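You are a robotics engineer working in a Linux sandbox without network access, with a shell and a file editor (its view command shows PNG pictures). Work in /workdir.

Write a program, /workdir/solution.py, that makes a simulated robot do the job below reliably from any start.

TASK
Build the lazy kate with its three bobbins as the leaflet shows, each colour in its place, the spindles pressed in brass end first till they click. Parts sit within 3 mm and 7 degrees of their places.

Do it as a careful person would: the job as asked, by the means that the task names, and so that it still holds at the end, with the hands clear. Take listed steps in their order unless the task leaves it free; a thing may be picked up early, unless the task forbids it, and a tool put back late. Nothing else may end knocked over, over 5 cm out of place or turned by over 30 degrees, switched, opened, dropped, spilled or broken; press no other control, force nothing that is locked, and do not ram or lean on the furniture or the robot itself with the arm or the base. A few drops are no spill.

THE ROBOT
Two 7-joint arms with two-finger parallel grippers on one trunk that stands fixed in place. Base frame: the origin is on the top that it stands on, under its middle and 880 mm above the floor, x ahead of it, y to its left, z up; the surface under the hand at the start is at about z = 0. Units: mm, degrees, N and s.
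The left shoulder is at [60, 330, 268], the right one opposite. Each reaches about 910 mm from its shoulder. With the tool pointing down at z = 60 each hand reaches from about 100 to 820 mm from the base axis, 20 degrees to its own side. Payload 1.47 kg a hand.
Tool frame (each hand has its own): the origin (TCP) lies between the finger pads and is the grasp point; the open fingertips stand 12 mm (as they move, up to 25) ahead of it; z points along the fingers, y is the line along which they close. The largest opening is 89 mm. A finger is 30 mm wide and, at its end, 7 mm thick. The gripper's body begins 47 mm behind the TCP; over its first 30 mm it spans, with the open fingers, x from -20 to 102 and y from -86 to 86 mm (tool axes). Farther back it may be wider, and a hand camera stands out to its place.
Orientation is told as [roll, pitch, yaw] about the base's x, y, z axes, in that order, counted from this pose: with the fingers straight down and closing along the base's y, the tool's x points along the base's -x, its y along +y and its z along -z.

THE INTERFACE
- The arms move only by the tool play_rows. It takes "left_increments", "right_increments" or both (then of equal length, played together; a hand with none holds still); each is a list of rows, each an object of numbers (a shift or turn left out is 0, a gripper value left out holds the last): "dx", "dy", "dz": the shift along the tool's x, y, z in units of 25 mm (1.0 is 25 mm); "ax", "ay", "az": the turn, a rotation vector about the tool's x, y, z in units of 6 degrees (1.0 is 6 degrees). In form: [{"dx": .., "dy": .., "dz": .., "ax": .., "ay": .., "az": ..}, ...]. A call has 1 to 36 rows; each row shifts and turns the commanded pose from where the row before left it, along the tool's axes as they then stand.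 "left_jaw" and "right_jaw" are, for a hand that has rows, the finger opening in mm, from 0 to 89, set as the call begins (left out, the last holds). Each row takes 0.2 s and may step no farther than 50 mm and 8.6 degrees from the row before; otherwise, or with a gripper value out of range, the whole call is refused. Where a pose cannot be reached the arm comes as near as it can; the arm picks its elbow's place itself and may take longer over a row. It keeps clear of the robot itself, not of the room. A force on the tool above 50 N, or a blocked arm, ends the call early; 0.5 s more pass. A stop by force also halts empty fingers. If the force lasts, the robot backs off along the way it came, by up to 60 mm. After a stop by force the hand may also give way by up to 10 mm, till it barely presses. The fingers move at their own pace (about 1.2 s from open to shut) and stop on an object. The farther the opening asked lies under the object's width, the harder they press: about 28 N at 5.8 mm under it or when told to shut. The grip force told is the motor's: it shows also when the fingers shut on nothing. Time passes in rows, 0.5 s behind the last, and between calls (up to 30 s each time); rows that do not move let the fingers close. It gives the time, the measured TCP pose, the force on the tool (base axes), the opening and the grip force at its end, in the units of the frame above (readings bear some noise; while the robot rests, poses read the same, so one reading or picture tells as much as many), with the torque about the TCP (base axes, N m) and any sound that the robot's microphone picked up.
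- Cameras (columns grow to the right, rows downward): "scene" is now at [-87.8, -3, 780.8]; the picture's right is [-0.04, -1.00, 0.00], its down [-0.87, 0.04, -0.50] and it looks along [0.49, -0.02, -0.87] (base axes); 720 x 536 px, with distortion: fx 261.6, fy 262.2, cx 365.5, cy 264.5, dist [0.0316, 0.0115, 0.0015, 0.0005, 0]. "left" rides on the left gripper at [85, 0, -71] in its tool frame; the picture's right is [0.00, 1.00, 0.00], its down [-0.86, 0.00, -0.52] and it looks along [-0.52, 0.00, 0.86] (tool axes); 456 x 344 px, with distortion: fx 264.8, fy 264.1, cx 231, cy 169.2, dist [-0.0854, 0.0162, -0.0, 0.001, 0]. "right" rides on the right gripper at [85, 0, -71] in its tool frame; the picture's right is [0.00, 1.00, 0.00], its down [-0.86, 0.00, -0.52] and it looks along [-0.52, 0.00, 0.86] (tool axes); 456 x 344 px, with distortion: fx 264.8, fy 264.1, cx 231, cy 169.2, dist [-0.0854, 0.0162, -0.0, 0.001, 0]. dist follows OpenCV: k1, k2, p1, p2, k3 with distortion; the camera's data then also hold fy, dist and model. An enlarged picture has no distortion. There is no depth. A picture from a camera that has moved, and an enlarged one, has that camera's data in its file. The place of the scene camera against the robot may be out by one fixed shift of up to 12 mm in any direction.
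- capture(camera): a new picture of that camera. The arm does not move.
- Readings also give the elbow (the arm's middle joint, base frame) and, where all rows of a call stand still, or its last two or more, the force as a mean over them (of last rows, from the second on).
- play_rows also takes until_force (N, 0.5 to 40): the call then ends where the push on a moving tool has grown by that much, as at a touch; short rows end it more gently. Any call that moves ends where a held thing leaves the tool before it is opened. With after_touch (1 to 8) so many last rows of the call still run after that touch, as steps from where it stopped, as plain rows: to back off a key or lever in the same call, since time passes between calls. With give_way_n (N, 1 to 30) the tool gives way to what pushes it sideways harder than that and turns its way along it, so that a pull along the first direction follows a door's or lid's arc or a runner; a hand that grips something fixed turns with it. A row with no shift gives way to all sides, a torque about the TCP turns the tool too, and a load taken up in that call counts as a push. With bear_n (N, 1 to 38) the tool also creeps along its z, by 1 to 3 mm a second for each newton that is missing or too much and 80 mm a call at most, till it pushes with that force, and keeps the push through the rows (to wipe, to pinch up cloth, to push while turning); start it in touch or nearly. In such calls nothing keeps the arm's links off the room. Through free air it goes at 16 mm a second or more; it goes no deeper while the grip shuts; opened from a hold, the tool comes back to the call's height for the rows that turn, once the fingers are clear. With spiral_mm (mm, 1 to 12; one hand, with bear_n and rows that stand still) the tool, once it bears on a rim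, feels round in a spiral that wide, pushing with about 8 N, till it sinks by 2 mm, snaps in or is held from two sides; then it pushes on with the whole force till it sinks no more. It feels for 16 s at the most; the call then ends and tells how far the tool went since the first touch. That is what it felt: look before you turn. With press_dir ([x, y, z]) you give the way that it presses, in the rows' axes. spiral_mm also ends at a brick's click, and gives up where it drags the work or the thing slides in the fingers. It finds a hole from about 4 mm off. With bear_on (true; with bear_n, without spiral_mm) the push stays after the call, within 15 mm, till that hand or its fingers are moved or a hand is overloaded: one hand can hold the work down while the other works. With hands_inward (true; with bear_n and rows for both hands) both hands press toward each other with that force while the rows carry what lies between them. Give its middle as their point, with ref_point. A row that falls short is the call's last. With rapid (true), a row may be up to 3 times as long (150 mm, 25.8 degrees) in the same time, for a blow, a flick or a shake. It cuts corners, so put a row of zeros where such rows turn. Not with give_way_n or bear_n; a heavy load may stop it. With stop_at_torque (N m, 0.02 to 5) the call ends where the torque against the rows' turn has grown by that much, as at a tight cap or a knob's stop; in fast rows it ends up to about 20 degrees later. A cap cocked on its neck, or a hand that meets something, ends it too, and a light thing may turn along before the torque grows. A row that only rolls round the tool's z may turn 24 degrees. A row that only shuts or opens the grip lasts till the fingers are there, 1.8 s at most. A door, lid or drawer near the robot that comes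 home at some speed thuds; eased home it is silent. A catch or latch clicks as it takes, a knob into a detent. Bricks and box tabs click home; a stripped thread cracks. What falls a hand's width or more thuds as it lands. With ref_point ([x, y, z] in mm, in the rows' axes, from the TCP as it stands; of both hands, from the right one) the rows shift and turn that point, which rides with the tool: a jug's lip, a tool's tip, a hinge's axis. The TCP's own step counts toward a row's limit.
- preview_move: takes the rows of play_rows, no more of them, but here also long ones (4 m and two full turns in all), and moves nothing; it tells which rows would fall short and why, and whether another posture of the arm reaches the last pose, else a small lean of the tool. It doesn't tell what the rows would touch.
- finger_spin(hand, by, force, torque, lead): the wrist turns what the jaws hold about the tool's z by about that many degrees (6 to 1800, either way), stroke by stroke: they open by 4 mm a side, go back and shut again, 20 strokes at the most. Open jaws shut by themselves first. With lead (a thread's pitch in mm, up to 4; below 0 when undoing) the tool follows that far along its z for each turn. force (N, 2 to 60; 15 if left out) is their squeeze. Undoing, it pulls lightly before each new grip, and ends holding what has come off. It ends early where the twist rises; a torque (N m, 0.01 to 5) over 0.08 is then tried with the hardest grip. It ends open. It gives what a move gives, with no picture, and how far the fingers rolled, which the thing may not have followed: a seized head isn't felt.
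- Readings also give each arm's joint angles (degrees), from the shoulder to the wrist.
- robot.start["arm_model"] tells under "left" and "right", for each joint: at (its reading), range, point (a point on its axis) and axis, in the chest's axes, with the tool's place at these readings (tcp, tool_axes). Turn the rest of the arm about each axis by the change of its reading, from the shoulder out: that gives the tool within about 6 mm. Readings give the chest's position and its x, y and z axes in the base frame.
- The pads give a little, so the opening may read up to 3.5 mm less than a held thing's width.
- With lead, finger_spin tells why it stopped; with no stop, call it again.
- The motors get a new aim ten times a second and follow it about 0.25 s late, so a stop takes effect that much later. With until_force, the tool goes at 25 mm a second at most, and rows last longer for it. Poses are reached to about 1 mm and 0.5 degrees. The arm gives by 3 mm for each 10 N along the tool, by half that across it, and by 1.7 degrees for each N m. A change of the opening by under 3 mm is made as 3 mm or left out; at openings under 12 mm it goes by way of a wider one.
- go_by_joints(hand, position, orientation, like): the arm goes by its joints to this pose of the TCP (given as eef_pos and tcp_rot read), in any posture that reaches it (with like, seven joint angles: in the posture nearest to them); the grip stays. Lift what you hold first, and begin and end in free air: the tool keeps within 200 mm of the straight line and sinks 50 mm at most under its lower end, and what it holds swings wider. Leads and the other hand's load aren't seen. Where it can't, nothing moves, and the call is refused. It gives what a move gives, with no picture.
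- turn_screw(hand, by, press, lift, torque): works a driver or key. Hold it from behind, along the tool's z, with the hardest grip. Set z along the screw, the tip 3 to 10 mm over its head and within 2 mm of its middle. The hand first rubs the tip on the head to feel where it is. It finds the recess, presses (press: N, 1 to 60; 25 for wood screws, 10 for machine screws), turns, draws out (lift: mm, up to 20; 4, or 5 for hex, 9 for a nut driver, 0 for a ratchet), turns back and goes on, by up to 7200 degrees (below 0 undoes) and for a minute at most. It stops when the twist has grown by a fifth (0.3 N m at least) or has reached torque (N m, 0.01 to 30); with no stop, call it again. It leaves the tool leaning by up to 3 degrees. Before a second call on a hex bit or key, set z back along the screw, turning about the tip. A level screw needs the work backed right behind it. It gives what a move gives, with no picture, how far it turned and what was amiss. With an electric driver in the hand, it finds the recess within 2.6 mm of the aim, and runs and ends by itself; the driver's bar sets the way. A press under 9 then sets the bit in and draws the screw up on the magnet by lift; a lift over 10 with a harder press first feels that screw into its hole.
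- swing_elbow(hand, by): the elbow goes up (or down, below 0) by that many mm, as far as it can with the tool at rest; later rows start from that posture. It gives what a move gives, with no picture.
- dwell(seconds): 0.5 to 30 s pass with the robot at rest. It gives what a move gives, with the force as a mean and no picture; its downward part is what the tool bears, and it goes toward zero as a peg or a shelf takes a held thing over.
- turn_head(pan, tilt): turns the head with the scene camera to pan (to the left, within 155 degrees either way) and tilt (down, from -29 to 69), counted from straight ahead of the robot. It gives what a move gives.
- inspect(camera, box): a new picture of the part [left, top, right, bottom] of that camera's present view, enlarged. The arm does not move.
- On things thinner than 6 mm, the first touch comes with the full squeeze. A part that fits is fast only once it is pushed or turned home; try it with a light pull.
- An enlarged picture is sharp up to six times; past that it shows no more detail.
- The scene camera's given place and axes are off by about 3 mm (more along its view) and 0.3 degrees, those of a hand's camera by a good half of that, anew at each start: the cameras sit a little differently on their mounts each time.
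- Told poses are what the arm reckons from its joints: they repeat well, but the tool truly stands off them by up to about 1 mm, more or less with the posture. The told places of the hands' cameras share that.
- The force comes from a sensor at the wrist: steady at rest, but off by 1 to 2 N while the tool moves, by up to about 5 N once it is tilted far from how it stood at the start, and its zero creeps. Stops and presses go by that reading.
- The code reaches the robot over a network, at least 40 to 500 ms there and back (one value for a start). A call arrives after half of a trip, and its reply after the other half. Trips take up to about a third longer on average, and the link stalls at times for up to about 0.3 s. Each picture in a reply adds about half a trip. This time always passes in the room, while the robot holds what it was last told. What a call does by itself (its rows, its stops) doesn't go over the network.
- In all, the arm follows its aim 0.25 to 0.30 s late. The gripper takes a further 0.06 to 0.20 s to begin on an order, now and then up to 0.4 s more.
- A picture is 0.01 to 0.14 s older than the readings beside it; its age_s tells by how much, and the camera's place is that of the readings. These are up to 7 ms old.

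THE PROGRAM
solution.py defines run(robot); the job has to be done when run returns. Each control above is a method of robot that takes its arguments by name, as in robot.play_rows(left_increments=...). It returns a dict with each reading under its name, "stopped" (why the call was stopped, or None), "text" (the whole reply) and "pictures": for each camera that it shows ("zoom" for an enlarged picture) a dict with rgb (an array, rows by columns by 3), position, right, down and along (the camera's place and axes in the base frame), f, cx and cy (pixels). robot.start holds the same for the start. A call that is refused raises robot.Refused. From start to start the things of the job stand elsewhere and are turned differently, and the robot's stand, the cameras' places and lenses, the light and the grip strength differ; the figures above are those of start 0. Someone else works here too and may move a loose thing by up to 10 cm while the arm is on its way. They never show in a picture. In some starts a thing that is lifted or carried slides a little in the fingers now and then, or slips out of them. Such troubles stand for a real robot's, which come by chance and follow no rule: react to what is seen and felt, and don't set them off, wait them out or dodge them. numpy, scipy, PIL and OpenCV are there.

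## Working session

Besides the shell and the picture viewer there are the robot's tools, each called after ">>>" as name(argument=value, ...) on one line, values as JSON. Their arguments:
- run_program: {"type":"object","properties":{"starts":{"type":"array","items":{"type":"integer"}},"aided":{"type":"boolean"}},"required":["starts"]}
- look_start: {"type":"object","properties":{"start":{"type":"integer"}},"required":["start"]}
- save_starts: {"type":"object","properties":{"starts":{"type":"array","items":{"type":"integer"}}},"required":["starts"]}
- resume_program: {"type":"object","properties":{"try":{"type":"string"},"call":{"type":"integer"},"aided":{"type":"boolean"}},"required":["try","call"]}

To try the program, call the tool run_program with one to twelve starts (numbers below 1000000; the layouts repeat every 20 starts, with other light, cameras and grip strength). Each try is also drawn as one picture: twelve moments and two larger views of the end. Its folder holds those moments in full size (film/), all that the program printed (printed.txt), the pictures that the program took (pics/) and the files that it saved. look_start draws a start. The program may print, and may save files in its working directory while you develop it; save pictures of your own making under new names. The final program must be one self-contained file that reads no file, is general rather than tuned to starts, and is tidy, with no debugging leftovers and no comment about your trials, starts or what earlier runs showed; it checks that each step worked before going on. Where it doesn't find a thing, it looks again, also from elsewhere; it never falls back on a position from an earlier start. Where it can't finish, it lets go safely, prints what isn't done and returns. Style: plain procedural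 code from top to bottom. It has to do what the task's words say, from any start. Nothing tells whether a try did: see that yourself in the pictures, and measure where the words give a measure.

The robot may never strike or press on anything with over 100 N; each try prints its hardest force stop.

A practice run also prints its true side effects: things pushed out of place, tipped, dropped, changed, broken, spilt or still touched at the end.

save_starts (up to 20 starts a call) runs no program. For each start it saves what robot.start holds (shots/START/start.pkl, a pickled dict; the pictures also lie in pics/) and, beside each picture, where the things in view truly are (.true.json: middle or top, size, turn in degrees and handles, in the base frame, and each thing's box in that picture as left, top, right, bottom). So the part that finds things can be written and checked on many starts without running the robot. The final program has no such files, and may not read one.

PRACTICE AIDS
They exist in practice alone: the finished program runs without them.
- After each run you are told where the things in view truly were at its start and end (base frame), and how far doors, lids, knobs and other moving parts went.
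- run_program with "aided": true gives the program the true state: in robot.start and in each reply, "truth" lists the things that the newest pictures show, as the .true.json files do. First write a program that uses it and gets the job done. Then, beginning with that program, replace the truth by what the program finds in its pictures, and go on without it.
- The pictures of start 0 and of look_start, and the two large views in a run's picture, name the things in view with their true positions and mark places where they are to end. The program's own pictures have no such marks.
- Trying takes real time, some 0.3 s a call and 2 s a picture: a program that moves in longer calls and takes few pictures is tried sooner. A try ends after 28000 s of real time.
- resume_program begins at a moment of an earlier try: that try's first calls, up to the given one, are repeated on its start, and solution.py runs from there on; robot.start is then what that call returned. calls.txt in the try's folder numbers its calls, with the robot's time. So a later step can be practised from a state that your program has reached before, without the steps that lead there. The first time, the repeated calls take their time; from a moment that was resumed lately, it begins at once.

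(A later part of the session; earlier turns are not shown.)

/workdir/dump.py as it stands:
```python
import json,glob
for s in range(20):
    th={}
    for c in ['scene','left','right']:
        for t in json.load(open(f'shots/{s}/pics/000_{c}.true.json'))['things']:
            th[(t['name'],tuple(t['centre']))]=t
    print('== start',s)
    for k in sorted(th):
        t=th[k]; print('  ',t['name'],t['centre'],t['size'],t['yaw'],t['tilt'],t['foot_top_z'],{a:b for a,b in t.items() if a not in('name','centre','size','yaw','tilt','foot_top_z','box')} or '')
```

View /workdir/runs/003_start0/leaflet.png

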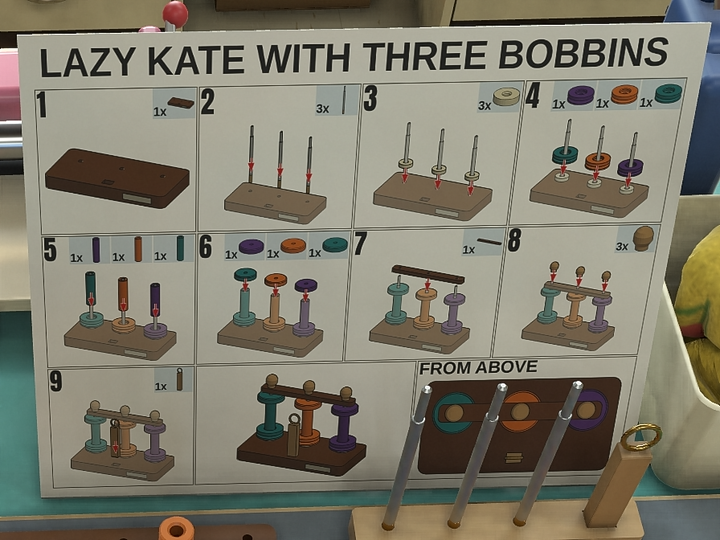

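View /workdir/runs/003_start0/all.png

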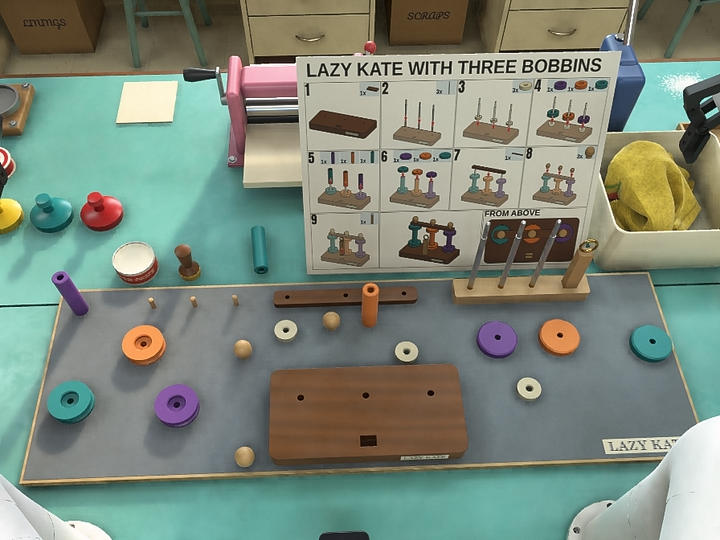

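View /workdir/runs/003_start0/base.png

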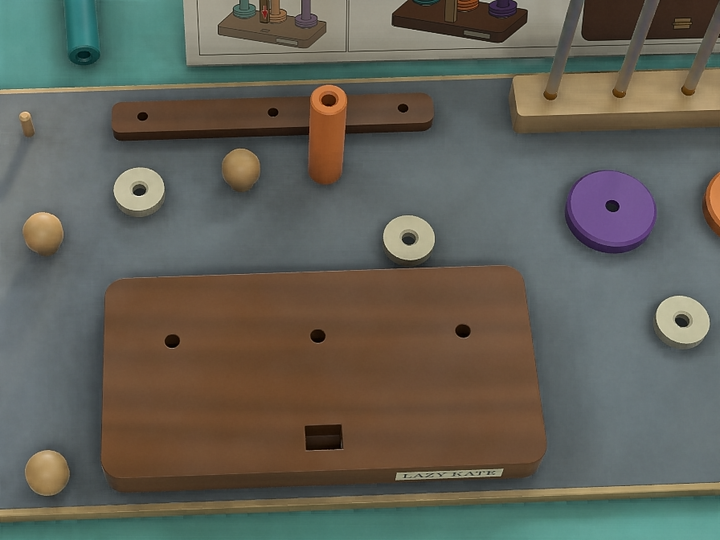

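View /workdir/runs/003_start0/rack.png

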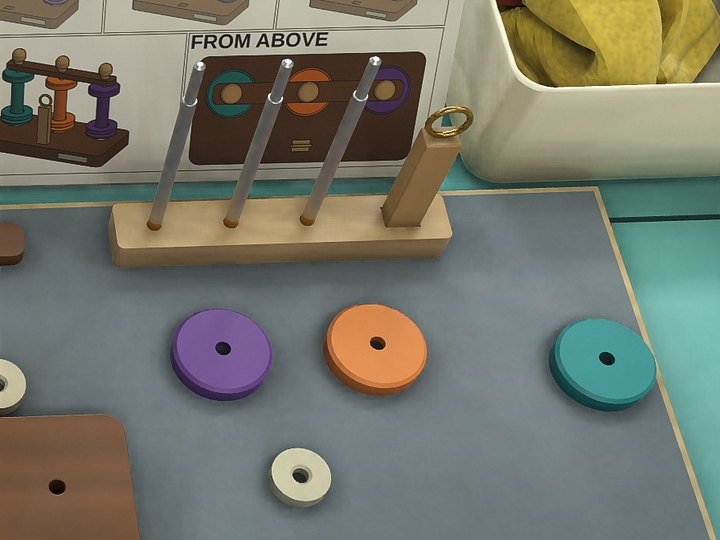

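```bash
cd /workdir; python3 dump.py > dump.txt; grep -v -E "\] [-0-9.]+ 0 \[12.0," dump.txt; cat > solution.py <<'E'
import numpy as np, pickle
from PIL import Image
def run(robot):
    def z(cam,box,name):
        r=robot.inspect(camera=cam,box=box)
        p=r['pictures']['zoom']
        Image.fromarray(p['rgb']).save(name+'.png')
        return r
    s=robot.start
    L=s['left_eef_pos']; R=s['right_eef_pos']
    n=14
    r=robot.play_rows(left_increments=[{'dx':-(380-L[0])/25/n,'dy':(520-L[1])/25/n,'dz':-(400-L[2])/25/n}]*n,right_increments=[{'dx':-(380-R[0])/25/n,'dy':(-560-R[1])/25/n,'dz':-(400-R[2])/25/n}]*n)
    r=robot.turn_head(pan=0,tilt=55)
    print(r['text'])
    r=z('scene',[190,130,550,400],'all')
    for t in r.get('truth',[]): print(t)
E
```

```text
== start 0
   bobbin core [534.0, 115.0, 10.0] [22.0, 21.0, 80.0] -85.0 90 [-4.0, 25.0] 
== start 1
== start 2
== start 3
   bobbin core [527.0, 24.0, 10.0] [22.0, 21.0, 80.0] 85.0 90 [-4.0, 25.0] 
   bobbin end disc [350.0, -554.0, 6.0] [56.0, 56.0, 11.0] 106.0 0 [0.0, 11.0] 
== start 4
== start 5
== start 6
   yarn guide post [435.0, -240.0, 74.0] [27.0, 14.0, 117.0] -90.0 0 [16.0, 133.0] 
== start 7
   bobbin pulley [375.0, 314.0, 17.0] [56.0, 56.0, 16.0] -132.0 21 [-4.0, 39.0] 
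   felt brake pad [478.0, 64.0, 11.0] [32.0, 30.0, 8.0] -150.0 28 [-3.0, 25.0] 
== start 8
== start 9
   bobbin pulley [395.0, 512.0, 18.0] [56.0, 56.0, 16.0] -84.0 22 [-1.0, 37.0] 
== start 10
   bobbin core [321.0, 446.0, 10.0] [22.0, 21.0, 80.0] 178.0 90 [-4.0, 25.0] 
   bobbin end disc [336.0, -480.0, 16.0] [56.0, 56.0, 11.0] -45.0 23 [-5.0, 36.0] 
== start 11
   bobbin core [520.0, 104.0, 10.0] [22.0, 21.0, 80.0] -82.0 90 [-3.0, 24.0] 
== start 12
== start 13
   bobbin core [397.0, 453.0, 10.0] [22.0, 21.0, 80.0] -8.0 90 [-4.0, 25.0] 
== start 14
   bobbin core [519.0, 92.0, 10.0] [22.0, 21.0, 80.0] 90.0 90 [-4.0, 25.0] 
== start 15
   spindle knob [536.0, 108.0, 11.0] [24.0, 24.0, 27.0] 123.0 89 [-5.0, 27.0] 
== start 16
   bobbin pulley [381.0, 364.0, 17.0] [56.0, 56.0, 16.0] 13.0 21 [-2.0, 37.0] 
== start 17
   bobbin core [513.0, 136.0, 10.0] [22.0, 21.0, 80.0] 90.0 90 [-4.0, 25.0] 
== start 18
== start 19
   bobbin core [402.0, 480.0, 10.0] [22.0, 21.0, 80.0] -176.0 90 [-4.0, 25.0] 
   bobbin pulley [398.0, 411.0, 18.0] [56.0, 56.0, 16.0] 178.0 23 [0.0, 37.0] 
```

>>> run_program(starts=[0,1,2,3,4,5,6,7,8,9], aided=true)

```text
start 0: the program ran to its end; ended at 5 s after 3 calls; force stops 0; side effects: none; picture: runs/004_start0/film.png
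truly, at the start (base frame, mm): felt brake pad middle [381.0, 72.0, 16.0], turned 70.0 degrees; bobbin pulley middle [279.0, 355.0, 20.0], turned -90.0 degrees; bobbin core middle [534.0, 115.0, 10.0], turned -85.0 degrees; bobbin end disc middle [340.0, -440.0, 18.0], turned -105.0 degrees; spindle knob middle [347.0, 130.0, 26.0], turned 70.0 degrees; felt brake pad middle [276.0, -256.0, 16.0], turned 98.0 degrees; bobbin pulley middle [363.0, 269.0, 20.0], turned 88.0 degrees; bobbin core middle [395.0, -47.0, 52.0], turned -101.0 degrees; bobbin end disc middle [355.0, -313.0, 18.0], turned -90.0 degrees; spindle knob middle [191.0, 121.0, 26.0], turned -124.0 degrees; felt brake pad middle [339.0, -96.0, 16.0], turned -80.0 degrees; bobbin pulley middle [268.0, 214.0, 20.0], turned -171.0 degrees; bobbin core middle [431.0, 370.0, 52.0], turned 31.0 degrees; bobbin end disc middle [355.0, -225.0, 18.0], turned -90.0 degrees; spindle knob middle [389.0, 7.0, 26.0], turned -87.0 degrees; top bar middle [435.0, -15.0, 17.0], turned -90.0 degrees
truly, at the end (base frame, mm): felt brake pad middle [381.0, 72.0, 16.0], turned 70.0 degrees; bobbin pulley middle [279.0, 355.0, 20.0], turned -90.0 degrees; bobbin core middle [534.0, 115.0, 10.0], turned -85.0 degrees; bobbin end disc middle [340.0, -440.0, 18.0], turned -105.0 degrees; spindle knob middle [347.0, 130.0, 26.0], turned 70.0 degrees; felt brake pad middle [276.0, -256.0, 16.0], turned 98.0 degrees; bobbin pulley middle [363.0, 269.0, 20.0], turned 88.0 degrees; bobbin core middle [395.0, -47.0, 52.0], turned -101.0 degrees; bobbin end disc middle [355.0, -313.0, 18.0], turned -90.0 degrees; spindle knob middle [191.0, 121.0, 26.0], turned -124.0 degrees; felt brake pad middle [339.0, -96.0, 16.0],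 turned -80.0 degrees; bobbin pulley middle [268.0, 214.0, 20.0], turned -171.0 degrees; bobbin core middle [431.0, 370.0, 52.0], turned 31.0 degrees; bobbin end disc middle [355.0, -225.0, 18.0], turned -90.0 degrees; spindle knob middle [389.0, 7.0, 26.0], turned -87.0 degrees; top bar middle [435.0, -15.0, 17.0], turned -90.0 degrees
 0.03, 0.0]
right_width: 88.8
right_grip_force: 0.1
right_joint angles: [70.2, -59.5, -51.2, 98.5, -49.1, 117.3, -170.0]
right_elbow: [18.0, -566.0, 444.9]
chest position: [-0.1, 0.2, 268.1]
chest axes: [[1.0, 0.0, 0.0], [0.0, 1.0, 0.0], [0.0, 0.0, 1.0]]
head pan, tilt: [0.0, 55.0]
{'name': 'felt brake pad', 'centre': [381.0, 72.0, 16.0], 'size': [32.0, 30.0, 8.0], 'yaw': 70.0, 'tilt': 0, 'foot_top_z': [12.0, 20.0]}
{'name': 'bobbin pulley', 'centre': [279.0, 355.0, 20.0], 'size': [56.0, 56.0, 16.0], 'yaw': -90.0, 'tilt': 0, 'foot_top_z': [12.0, 28.0]}
{'name': 'bobbin core', 'centre': [534.0, 115.0, 10.0], 'size': [22.0, 21.0, 80.0], 'yaw': -85.0, 'tilt': 90, 'foot_top_z': [-4.0, 25.0]}
{'name': 'bobbin end disc', 'centre': [340.0, -440.0, 18.0], 'size': [56.0, 56.0, 11.0], 'yaw': -105.0, 'tilt': 0, 'foot_top_z': [12.0, 23.0]}
{'name': 'spindle knob', 'centre': [347.0, 130.0, 26.0], 'size': [24.0, 24.0, 27.0], 'yaw': 70.0, 'tilt': 0, 'foot_top_z': [12.0, 39.0]}
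{'name': 'felt brake pad', 'centre': [276.0, -256.0, 16.0], 'size': [32.0, 30.0, 8.0], 'yaw': 98.0, 'tilt': 0, 'foot_top_z': [12.0, 20.0]}
{'name': 'bobbin pulley', 'centre': [363.0, 269.0, 20.0], 'size': [56.0, 56.0, 16.0], 'yaw': 88.0, 'tilt': 0, 'foot_top_z': [12.0, 28.0]}
{'name': 'bobbin core', 'centre': [395.0, -47.0, 52.0], 'size': [22.0, 21.0, 80.0], 'yaw': -101.0, 'tilt': 0, 'foot_top_z': [12.0, 92.0]}
{'name': 'bobbin end disc', 'centre': [355.0, -313.0, 18.0], 'size': [56.0, 56.0, 11.0], 'yaw': -90.0, 'tilt': 0, 'foot_top_z': [12.0, 23.0]}
{'name': 'spindle knob', 'centre': [191.0, 121.0, 26.0], 'size': [24.0, 24.0, 27.0], 'yaw': -124.0, 'tilt': 0, 'foot_top_z': [12.0, 39.0]}
{'name': 'felt brake pad', 'centre': [339.0, -96.0, 16.0], 'size': [32.0, 30.0, 8.0], 'yaw': -80.0, 'tilt': 0, 'foot_top_z': [12.0, 20.0]}
{'name': 'bobbin pulley', 'centre': [268.0, 214.0, 20.0], 'size': [56.0, 56.0, 16.0], 'yaw': -171.0, 'tilt': 0, 'foot_top_z': [12.0, 28.0]}
{'name': 'bobbin core', 'centre': [431.0, 370.0, 52.0], 'size': [22.0, 21.0, 80.0], 'yaw': 31.0, 'tilt': 0, 'foot_top_z': [12.0, 92.0]}
{'name': 'bobbin end disc', 'centre': [355.0, -225.0, 18.0], 'size': [56.0, 56.0, 11.0], 'yaw': -90.0, 'tilt': 0, 'foot_top_z': [12.0, 23.0]}
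{'name': 'spindle knob', 'centre': [389.0, 7.0, 26.0], 'size': [24.0, 24.0, 27.0], 'yaw': -87.0, 'tilt': 0, 'foot_top_z': [12.0, 39.0]}
{'name': 'top bar', 'centre': [435.0, -15.0, 17.0], 'size': [210.0, 24.0, 10.0], 'yaw': -90.0, 'tilt': 0, 'foot_top_z': [12.0, 22.0]}

start 1: the program ran to its end; ended at 5 s after 3 calls; force stops 0; side effects: none; picture: runs/004_start1/film.png
truly, at the start (base frame, mm): felt brake pad middle [365.0, 65.0, 16.0], turned -90.0 degrees; bobbin pulley middle [355.0, 243.0, 20.0], turned -90.0 degrees; bobbin core middle [417.0, 226.0, 52.0], turned 31.0 degrees; bobbin end disc middle [341.0, -454.0, 18.0], turned 85.0 degrees; spindle knob middle [274.0, 281.0, 26.0], turned -138.0 degrees; felt brake pad middle [285.0, 173.0, 16.0], turned 110.0 degrees; bobbin pulley middle [404.0, 363.0, 20.0], turned -17.0 degrees; bobbin core middle [193.0, 145.0, 52.0], turned 153.0 degrees; bobbin end disc middle [381.0, -304.0, 18.0], turned 77.0 degrees; spindle knob middle [204.0, -238.0, 26.0], turned 31.0 degrees; felt brake pad middle [346.0, -52.0, 16.0], turned -70.0 degrees; bobbin pulley middle [355.0, 155.0, 20.0], turned -90.0 degrees; bobbin core middle [353.0, 22.0, 52.0], turned -81.0 degrees; bobbin end disc middle [355.0, -225.0, 18.0], turned -90.0 degrees; spindle knob middle [245.0, -392.0, 26.0], turned -18.0 degrees; top bar middle [435.0, -15.0, 17.0], turned -90.0 degrees
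truly, at the end (base frame, mm): felt brake pad middle [365.0, 65.0, 16.0], turned -90.0 degrees; bobbin pulley middle [355.0, 243.0, 20.0], turned -90.0 degrees; bobbin core middle [417.0, 226.0, 52.0], turned 31.0 degrees; bobbin end disc middle [341.0, -454.0, 18.0], turned 85.0 degrees; spindle knob middle [274.0, 281.0, 26.0], turned -138.0 degrees; felt brake pad middle [285.0, 173.0, 16.0], turned 110.0 degrees; bobbin pulley middle [404.0, 363.0, 20.0], turned -17.0 degrees; bobbin core middle [193.0, 145.0, 52.0], turned 153.0 degrees; bobbin end disc middle [381.0, -304.0, 18.0], turned 77.0 degrees; spindle knob middle [204.0, -238.0, 26.0], turned 31.0 degrees; felt brake pad middle [346.0, -52.0, 16.0], turned -70.0 degrees; bobbin pulley middle [355.0, 155.0, 20.0], turned -90.0 degrees; bobbin core middle [353.0, 22.0, 52.0], turned -81.0 degrees; bobbin end disc middle [355.0, -225.0, 18.0], turned -90.0 degrees; spindle knob middle [245.0, -392.0, 26.0], turned -18.0 degrees; top bar middle [435.0, -15.0, 17.0], turned -90.0 degrees
-0.03, 0.0]
right_width: 88.8
right_grip_force: 0.0
right_joint angles: [69.3, -58.8, -51.4, 99.0, -48.3, 116.4, -170.4]
right_elbow: [16.0, -562.9, 448.1]
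chest position: [0.1, -0.0, 268.2]
chest axes: [[1.0, 0.0, 0.0], [0.0, 1.0, 0.0], [0.0, 0.0, 1.0]]
head pan, tilt: [-0.1, 55.0]
{'name': 'felt brake pad', 'centre': [365.0, 65.0, 16.0], 'size': [32.0, 30.0, 8.0], 'yaw': -90.0, 'tilt': 0, 'foot_top_z': [12.0, 20.0]}
{'name': 'bobbin pulley', 'centre': [355.0, 243.0, 20.0], 'size': [56.0, 56.0, 16.0], 'yaw': -90.0, 'tilt': 0, 'foot_top_z': [12.0, 28.0]}
{'name': 'bobbin core', 'centre': [417.0, 226.0, 52.0], 'size': [22.0, 21.0, 80.0], 'yaw': 31.0, 'tilt': 0, 'foot_top_z': [12.0, 92.0]}
{'name': 'bobbin end disc', 'centre': [341.0, -454.0, 18.0], 'size': [56.0, 56.0, 11.0], 'yaw': 85.0, 'tilt': 0, 'foot_top_z': [12.0, 23.0]}
{'name': 'spindle knob', 'centre': [274.0, 281.0, 26.0], 'size': [24.0, 24.0, 27.0], 'yaw': -138.0, 'tilt': 0, 'foot_top_z': [12.0, 39.0]}
{'name': 'felt brake pad', 'centre': [285.0, 173.0, 16.0], 'size': [32.0, 30.0, 8.0], 'yaw': 110.0, 'tilt': 0, 'foot_top_z': [12.0, 20.0]}
{'name': 'bobbin pulley', 'centre': [404.0, 363.0, 20.0], 'size': [56.0, 56.0, 16.0], 'yaw': -17.0, 'tilt': 0, 'foot_top_z': [12.0, 28.0]}
{'name': 'bobbin core', 'centre': [193.0, 145.0, 52.0], 'size': [22.0, 21.0, 80.0], 'yaw': 153.0, 'tilt': 0, 'foot_top_z': [12.0, 92.0]}
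{'name': 'bobbin end disc', 'centre': [381.0, -304.0, 18.0], 'size': [56.0, 56.0, 11.0], 'yaw': 77.0, 'tilt': 0, 'foot_top_z': [12.0, 23.0]}
{'name': 'spindle knob', 'centre': [204.0, -238.0, 26.0], 'size': [24.0, 24.0, 27.0], 'yaw': 31.0, 'tilt': 0, 'foot_top_z': [12.0, 39.0]}
{'name': 'felt brake pad', 'centre': [346.0, -52.0, 16.0], 'size': [32.0, 30.0, 8.0], 'yaw': -70.0, 'tilt': 0, 'foot_top_z': [12.0, 20.0]}
{'name': 'bobbin pulley', 'centre': [355.0, 155.0, 20.0], 'size': [56.0, 56.0, 16.0], 'yaw': -90.0, 'tilt': 0, 'foot_top_z': [12.0, 28.0]}
{'name': 'bobbin core', 'centre': [353.0, 22.0, 52.0], 'size': [22.0, 21.0, 80.0], 'yaw': -81.0, 'tilt': 0, 'foot_top_z': [12.0, 92.0]}
{'name': 'bobbin end disc', 'centre': [355.0, -225.0, 18.0], 'size': [56.0, 56.0, 11.0], 'yaw': -90.0, 'tilt': 0, 'foot_top_z': [12.0, 23.0]}
{'name': 'spindle knob', 'centre': [245.0, -392.0, 26.0], 'size': [24.0, 24.0, 27.0], 'yaw': -18.0, 'tilt': 0, 'foot_top_z': [12.0, 39.0]}
{'name': 'top bar', 'centre': [435.0, -15.0, 17.0], 'size': [210.0, 24.0, 10.0], 'yaw': -90.0, 'tilt': 0, 'foot_top_z': [12.0, 22.0]}

start 2: the program ran to its end; ended at 5 s after 3 calls; force stops 0; side effects: none; picture: runs/004_start2/film.png
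truly, at the start (base frame, mm): felt brake pad middle [210.0, 124.0, 16.0], turned -97.0 degrees; bobbin pulley middle [310.0, 246.0, 20.0], turned -89.0 degrees; bobbin core middle [431.0, 338.0, 52.0], turned 171.0 degrees; bobbin end disc middle [371.0, -419.0, 18.0], turned -136.0 degrees; spindle knob middle [360.0, 390.0, 26.0], turned -140.0 degrees; felt brake pad middle [363.0, -76.0, 16.0], turned -88.0 degrees; bobbin pulley middle [298.0, 363.0, 20.0], turned -174.0 degrees; bobbin core middle [381.0, 268.0, 52.0], turned -75.0 degrees; bobbin end disc middle [384.0, -295.0, 18.0], turned -93.0 degrees; spindle knob middle [420.0, 122.0, 26.0], turned 74.0 degrees; felt brake pad middle [337.0, -208.0, 16.0], turned 50.0 degrees; bobbin pulley middle [334.0, 149.0, 20.0], turned 162.0 degrees; bobbin core middle [234.0, 173.0, 52.0], turned -46.0 degrees; bobbin end disc middle [282.0, -347.0, 18.0], turned -96.0 degrees; spindle knob middle [199.0, -237.0, 26.0], turned 56.0 degrees; top bar middle [435.0, -15.0, 17.0], turned -90.0 degrees
truly, at the end (base frame, mm): felt brake pad middle [210.0, 124.0, 16.0], turned -97.0 degrees; bobbin pulley middle [310.0, 246.0, 20.0], turned -89.0 degrees; bobbin core middle [431.0, 338.0, 52.0], turned 171.0 degrees; bobbin end disc middle [371.0, -419.0, 18.0], turned -136.0 degrees; spindle knob middle [360.0, 390.0, 26.0], turned -140.0 degrees; felt brake pad middle [363.0, -76.0, 16.0], turned -88.0 degrees; bobbin pulley middle [298.0, 363.0, 20.0], turned -174.0 degrees; bobbin core middle [381.0, 268.0, 52.0], turned -75.0 degrees; bobbin end disc middle [384.0, -295.0, 18.0], turned -93.0 degrees; spindle knob middle [420.0, 122.0, 26.0], turned 74.0 degrees; felt brake pad middle [337.0, -208.0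, 16.0], turned 50.0 degrees; bobbin pulley middle [334.0, 149.0, 20.0], turned 162.0 degrees; bobbin core middle [234.0, 173.0, 52.0], turned -46.0 degrees; bobbin end disc middle [282.0, -347.0, 18.0], turned -96.0 degrees; spindle knob middle [199.0, -237.0, 26.0], turned 56.0 degrees; top bar middle [435.0, -15.0, 17.0], turned -90.0 degrees
-0.02]
right_width: 88.8
right_grip_force: 0.0
right_joint angles: [68.6, -58.1, -51.9, 99.2, -47.8, 115.7, -170.9]
right_elbow: [13.9, -561.0, 450.2]
chest position: [-0.0, -0.0, 268.0]
chest axes: [[1.0, 0.0, 0.0], [0.0, 1.0, 0.0], [0.0, 0.0, 1.0]]
head pan, tilt: [0.0, 55.0]
{'name': 'felt brake pad', 'centre': [210.0, 124.0, 16.0], 'size': [32.0, 30.0, 8.0], 'yaw': -97.0, 'tilt': 0, 'foot_top_z': [12.0, 20.0]}
{'name': 'bobbin pulley', 'centre': [310.0, 246.0, 20.0], 'size': [56.0, 56.0, 16.0], 'yaw': -89.0, 'tilt': 0, 'foot_top_z': [12.0, 28.0]}
{'name': 'bobbin core', 'centre': [431.0, 338.0, 52.0], 'size': [22.0, 21.0, 80.0], 'yaw': 171.0, 'tilt': 0, 'foot_top_z': [12.0, 92.0]}
{'name': 'bobbin end disc', 'centre': [371.0, -419.0, 18.0], 'size': [56.0, 56.0, 11.0], 'yaw': -136.0, 'tilt': 0, 'foot_top_z': [12.0, 23.0]}
{'name': 'spindle knob', 'centre': [360.0, 390.0, 26.0], 'size': [24.0, 24.0, 27.0], 'yaw': -140.0, 'tilt': 0, 'foot_top_z': [12.0, 39.0]}
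{'name': 'felt brake pad', 'centre': [363.0, -76.0, 16.0], 'size': [32.0, 30.0, 8.0], 'yaw': -88.0, 'tilt': 0, 'foot_top_z': [12.0, 20.0]}
{'name': 'bobbin pulley', 'centre': [298.0, 363.0, 20.0], 'size': [56.0, 56.0, 16.0], 'yaw': -174.0, 'tilt': 0, 'foot_top_z': [12.0, 28.0]}
{'name': 'bobbin core', 'centre': [381.0, 268.0, 52.0], 'size': [22.0, 21.0, 80.0], 'yaw': -75.0, 'tilt': 0, 'foot_top_z': [12.0, 92.0]}
{'name': 'bobbin end disc', 'centre': [384.0, -295.0, 18.0], 'size': [56.0, 56.0, 11.0], 'yaw': -93.0, 'tilt': 0, 'foot_top_z': [12.0, 23.0]}
{'name': 'spindle knob', 'centre': [420.0, 122.0, 26.0], 'size': [24.0, 24.0, 27.0], 'yaw': 74.0, 'tilt': 0, 'foot_top_z': [12.0, 39.0]}
{'name': 'felt brake pad', 'centre': [337.0, -208.0, 16.0], 'size': [32.0, 30.0, 8.0], 'yaw': 50.0, 'tilt': 0, 'foot_top_z': [12.0, 20.0]}
{'name': 'bobbin pulley', 'centre': [334.0, 149.0, 20.0], 'size': [56.0, 56.0, 16.0], 'yaw': 162.0, 'tilt': 0, 'foot_top_z': [12.0, 28.0]}
{'name': 'bobbin core', 'centre': [234.0, 173.0, 52.0], 'size': [22.0, 21.0, 80.0], 'yaw': -46.0, 'tilt': 0, 'foot_top_z': [12.0, 92.0]}
{'name': 'bobbin end disc', 'centre': [282.0, -347.0, 18.0], 'size': [56.0, 56.0, 11.0], 'yaw': -96.0, 'tilt': 0, 'foot_top_z': [12.0, 23.0]}
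{'name': 'spindle knob', 'centre': [199.0, -237.0, 26.0], 'size': [24.0, 24.0, 27.0], 'yaw': 56.0, 'tilt': 0, 'foot_top_z': [12.0, 39.0]}
{'name': 'top bar', 'centre': [435.0, -15.0, 17.0], 'size': [210.0, 24.0, 10.0], 'yaw': -90.0, 'tilt': 0, 'foot_top_z': [12.0, 22.0]}

start 3: the program ran to its end; ended at 5 s after 3 calls; force stops 0; side effects: none; picture: runs/004_start3/film.png
truly, at the start (base frame, mm): felt brake pad middle [272.0, 329.0, 16.0], turned 105.0 degrees; bobbin pulley middle [271.0, 232.0, 20.0], turned -155.0 degrees; bobbin core middle [222.0, 105.0, 52.0], turned 154.0 degrees; bobbin end disc middle [350.0, -554.0, 6.0], turned 106.0 degrees; spindle knob middle [375.0, 45.0, 26.0], turned -58.0 degrees; felt brake pad middle [375.0, -13.0, 16.0], turned 51.0 degrees; bobbin pulley middle [364.0, 347.0, 20.0], turned 0.0 degrees; bobbin core middle [527.0, 24.0, 10.0], turned 85.0 degrees; bobbin end disc middle [399.0, -446.0, 18.0], turned 1.0 degrees; spindle knob middle [350.0, -271.0, 26.0], turned -77.0 degrees; felt brake pad middle [344.0, -129.0, 16.0], turned 13.0 degrees; bobbin pulley middle [365.0, 188.0, 20.0], turned -138.0 degrees; bobbin core middle [433.0, 71.0, 52.0], turned -163.0 degrees; bobbin end disc middle [215.0, -288.0, 18.0], turned 144.0 degrees; spindle knob middle [292.0, -327.0, 26.0], turned 69.0 degrees; top bar middle [435.0, -65.0, 17.0], turned -90.0 degrees
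truly, at the end (base frame, mm): felt brake pad middle [272.0, 329.0, 16.0], turned 105.0 degrees; bobbin pulley middle [271.0, 232.0, 20.0], turned -155.0 degrees; bobbin core middle [222.0, 105.0, 52.0], turned 154.0 degrees; bobbin end disc middle [350.0, -554.0, 6.0], turned 106.0 degrees; spindle knob middle [375.0, 45.0, 26.0], turned -58.0 degrees; felt brake pad middle [375.0, -13.0, 16.0], turned 51.0 degrees; bobbin pulley middle [364.0, 347.0, 20.0], turned 0.0 degrees; bobbin core middle [527.0, 24.0, 10.0], turned 85.0 degrees; bobbin end disc middle [399.0, -446.0, 18.0], turned 1.0 degrees; spindle knob middle [350.0, -271.0, 26.0], turned -77.0 degrees; felt brake pad middle [344.0, -129.0, 16.0], turned 13.0 degrees; bobbin pulley middle [365.0, 188.0, 20.0], turned -138.0 degrees; bobbin core middle [433.0, 71.0, 52.0], turned -163.0 degrees; bobbin end disc middle [215.0, -288.0, 18.0], turned 144.0 degrees; spindle knob middle [292.0, -327.0, 26.0], turned 69.0 degrees; top bar middle [435.0, -65.0, 17.0], turned -90.0 degrees
0.01, 0.0, 0.0]
right_width: 88.8
right_grip_force: 0.0
right_joint angles: [69.0, -58.5, -51.6, 99.1, -48.1, 116.1, -170.5]
right_elbow: [15.0, -562.1, 449.1]
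chest position: [-0.2, 0.0, 267.9]
chest axes: [[1.0, 0.0, 0.0], [0.0, 1.0, 0.0], [0.0, 0.0, 1.0]]
head pan, tilt: [0.0, 55.0]
{'name': 'felt brake pad', 'centre': [272.0, 329.0, 16.0], 'size': [32.0, 30.0, 8.0], 'yaw': 105.0, 'tilt': 0, 'foot_top_z': [12.0, 20.0]}
{'name': 'bobbin pulley', 'centre': [271.0, 232.0, 20.0], 'size': [56.0, 56.0, 16.0], 'yaw': -155.0, 'tilt': 0, 'foot_top_z': [12.0, 28.0]}
{'name': 'bobbin core', 'centre': [222.0, 105.0, 52.0], 'size': [22.0, 21.0, 80.0], 'yaw': 154.0, 'tilt': 0, 'foot_top_z': [12.0, 92.0]}
{'name': 'bobbin end disc', 'centre': [350.0, -554.0, 6.0], 'size': [56.0, 56.0, 11.0], 'yaw': 106.0, 'tilt': 0, 'foot_top_z': [0.0, 11.0]}
{'name': 'spindle knob', 'centre': [375.0, 45.0, 26.0], 'size': [24.0, 24.0, 27.0], 'yaw': -58.0, 'tilt': 0, 'foot_top_z': [12.0, 39.0]}
{'name': 'felt brake pad', 'centre': [375.0, -13.0, 16.0], 'size': [32.0, 30.0, 8.0], 'yaw': 51.0, 'tilt': 0, 'foot_top_z': [12.0, 20.0]}
{'name': 'bobbin pulley', 'centre': [364.0, 347.0, 20.0], 'size': [56.0, 56.0, 16.0], 'yaw': 0.0, 'tilt': 0, 'foot_top_z': [12.0, 28.0]}
{'name': 'bobbin core', 'centre': [527.0, 24.0, 10.0], 'size': [22.0, 21.0, 80.0], 'yaw': 85.0, 'tilt': 90, 'foot_top_z': [-4.0, 25.0]}
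{'name': 'bobbin end disc', 'centre': [399.0, -446.0, 18.0], 'size': [56.0, 56.0, 11.0], 'yaw': 1.0, 'tilt': 0, 'foot_top_z': [12.0, 23.0]}
{'name': 'spindle knob', 'centre': [350.0, -271.0, 26.0], 'size': [24.0, 24.0, 27.0], 'yaw': -77.0, 'tilt': 0, 'foot_top_z': [12.0, 39.0]}
{'name': 'felt brake pad', 'centre': [344.0, -129.0, 16.0], 'size': [32.0, 30.0, 8.0], 'yaw': 13.0, 'tilt': 0, 'foot_top_z': [12.0, 20.0]}
{'name': 'bobbin pulley', 'centre': [365.0, 188.0, 20.0], 'size': [56.0, 56.0, 16.0], 'yaw': -138.0, 'tilt': 0, 'foot_top_z': [12.0, 28.0]}
{'name': 'bobbin core', 'centre': [433.0, 71.0, 52.0], 'size': [22.0, 21.0, 80.0], 'yaw': -163.0, 'tilt': 0, 'foot_top_z': [12.0, 92.0]}
{'name': 'bobbin end disc', 'centre': [215.0, -288.0, 18.0], 'size': [56.0, 56.0, 11.0], 'yaw': 144.0, 'tilt': 0, 'foot_top_z': [12.0, 23.0]}
{'name': 'spindle knob', 'centre': [292.0, -327.0, 26.0], 'size': [24.0, 24.0, 27.0], 'yaw': 69.0, 'tilt': 0, 'foot_top_z': [12.0, 39.0]}
{'name': 'top bar', 'centre': [435.0, -65.0, 17.0], 'size': [210.0, 24.0, 10.0], 'yaw': -90.0, 'tilt': 0, 'foot_top_z': [12.0, 22.0]}

start 4: the program ran to its end; ended at 5 s after 3 calls; force stops 0; side effects: none; picture: runs/004_start4/film.png
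truly, at the start (base frame, mm): felt brake pad middle [357.0, 72.0, 16.0], turned 77.0 degrees; bobbin pulley middle [298.0, 398.0, 20.0], turned -56.0 degrees; bobbin core middle [282.0, 118.0, 52.0], turned 20.0 degrees; bobbin end disc middle [310.0, -460.0, 18.0], turned 131.0 degrees; spindle knob middle [295.0, 264.0, 26.0], turned 3.0 degrees; felt brake pad middle [337.0, 286.0, 16.0], turned 0.0 degrees; bobbin pulley middle [274.0, 194.0, 20.0], turned -169.0 degrees; bobbin core middle [334.0, -136.0, 52.0], turned 12.0 degrees; bobbin end disc middle [310.0, -321.0, 18.0], turned -5.0 degrees; spindle knob middle [395.0, -166.0, 26.0], turned -25.0 degrees; felt brake pad middle [229.0, -195.0, 16.0], turned 18.0 degrees; bobbin pulley middle [374.0, 162.0, 20.0], turned -78.0 degrees; bobbin core middle [439.0, 325.0, 52.0], turned 47.0 degrees; bobbin end disc middle [355.0, -225.0, 18.0], turned -90.0 degrees; spindle knob middle [188.0, -242.0, 26.0], turned -96.0 degrees; top bar middle [435.0, -15.0, 17.0], turned -90.0 degrees
truly, at the end (base frame, mm): felt brake pad middle [357.0, 72.0, 16.0], turned 77.0 degrees; bobbin pulley middle [298.0, 398.0, 20.0], turned -56.0 degrees; bobbin core middle [282.0, 118.0, 52.0], turned 20.0 degrees; bobbin end disc middle [310.0, -460.0, 18.0], turned 131.0 degrees; spindle knob middle [295.0, 264.0, 26.0], turned 3.0 degrees; felt brake pad middle [337.0, 286.0, 16.0], turned 0.0 degrees; bobbin pulley middle [274.0, 194.0, 20.0], turned -169.0 degrees; bobbin core middle [334.0, -136.0, 52.0], turned 12.0 degrees; bobbin end disc middle [310.0, -321.0, 18.0], turned -5.0 degrees; spindle knob middle [395.0, -166.0, 26.0], turned -25.0 degrees; felt brake pad middle [229.0, -195.0, 16.0], turned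 18.0 degrees; bobbin pulley middle [374.0, 162.0, 20.0], turned -78.0 degrees; bobbin core middle [439.0, 325.0, 52.0], turned 47.0 degrees; bobbin end disc middle [355.0, -225.0, 18.0], turned -90.0 degrees; spindle knob middle [188.0, -242.0, 26.0], turned -96.0 degrees; top bar middle [435.0, -15.0, 17.0], turned -90.0 degrees
4, -0.03, -0.01]
right_width: 88.8
right_grip_force: 0.0
right_joint angles: [69.7, -59.3, -51.3, 99.0, -48.8, 116.8, -170.1]
right_elbow: [17.0, -565.1, 446.0]
chest position: [0.2, 0.0, 268.2]
chest axes: [[1.0, 0.0, 0.0], [0.0, 1.0, 0.0], [0.0, 0.0, 1.0]]
head pan, tilt: [0.0, 55.0]
{'name': 'felt brake pad', 'centre': [357.0, 72.0, 16.0], 'size': [32.0, 30.0, 8.0], 'yaw': 77.0, 'tilt': 0, 'foot_top_z': [12.0, 20.0]}
{'name': 'bobbin pulley', 'centre': [298.0, 398.0, 20.0], 'size': [56.0, 56.0, 16.0], 'yaw': -56.0, 'tilt': 0, 'foot_top_z': [12.0, 28.0]}
{'name': 'bobbin core', 'centre': [282.0, 118.0, 52.0], 'size': [22.0, 21.0, 80.0], 'yaw': 20.0, 'tilt': 0, 'foot_top_z': [12.0, 92.0]}
{'name': 'bobbin end disc', 'centre': [310.0, -460.0, 18.0], 'size': [56.0, 56.0, 11.0], 'yaw': 131.0, 'tilt': 0, 'foot_top_z': [12.0, 23.0]}
{'name': 'spindle knob', 'centre': [295.0, 264.0, 26.0], 'size': [24.0, 24.0, 27.0], 'yaw': 3.0, 'tilt': 0, 'foot_top_z': [12.0, 39.0]}
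{'name': 'felt brake pad', 'centre': [337.0, 286.0, 16.0], 'size': [32.0, 30.0, 8.0], 'yaw': 0.0, 'tilt': 0, 'foot_top_z': [12.0, 20.0]}
{'name': 'bobbin pulley', 'centre': [274.0, 194.0, 20.0], 'size': [56.0, 56.0, 16.0], 'yaw': -169.0, 'tilt': 0, 'foot_top_z': [12.0, 28.0]}
{'name': 'bobbin core', 'centre': [334.0, -136.0, 52.0], 'size': [22.0, 21.0, 80.0], 'yaw': 12.0, 'tilt': 0, 'foot_top_z': [12.0, 92.0]}
{'name': 'bobbin end disc', 'centre': [310.0, -321.0, 18.0], 'size': [56.0, 56.0, 11.0], 'yaw': -5.0, 'tilt': 0, 'foot_top_z': [12.0, 23.0]}
{'name': 'spindle knob', 'centre': [395.0, -166.0, 26.0], 'size': [24.0, 24.0, 27.0], 'yaw': -25.0, 'tilt': 0, 'foot_top_z': [12.0, 39.0]}
{'name': 'felt brake pad', 'centre': [229.0, -195.0, 16.0], 'size': [32.0, 30.0, 8.0], 'yaw': 18.0, 'tilt': 0, 'foot_top_z': [12.0, 20.0]}
{'name': 'bobbin pulley', 'centre': [374.0, 162.0, 20.0], 'size': [56.0, 56.0, 16.0], 'yaw': -78.0, 'tilt': 0, 'foot_top_z': [12.0, 28.0]}
{'name': 'bobbin core', 'centre': [439.0, 325.0, 52.0], 'size': [22.0, 21.0, 80.0], 'yaw': 47.0, 'tilt': 0, 'foot_top_z': [12.0, 92.0]}
{'name': 'bobbin end disc', 'centre': [355.0, -225.0, 18.0], 'size': [56.0, 56.0, 11.0], 'yaw': -90.0, 'tilt': 0, 'foot_top_z': [12.0, 23.0]}
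{'name': 'spindle knob', 'centre': [188.0, -242.0, 26.0], 'size': [24.0, 24.0, 27.0], 'yaw': -96.0, 'tilt': 0, 'foot_top_z': [12.0, 39.0]}
{'name': 'top bar', 'centre': [435.0, -15.0, 17.0], 'size': [210.0, 24.0, 10.0], 'yaw': -90.0, 'tilt': 0, 'foot_top_z': [12.0, 22.0]}

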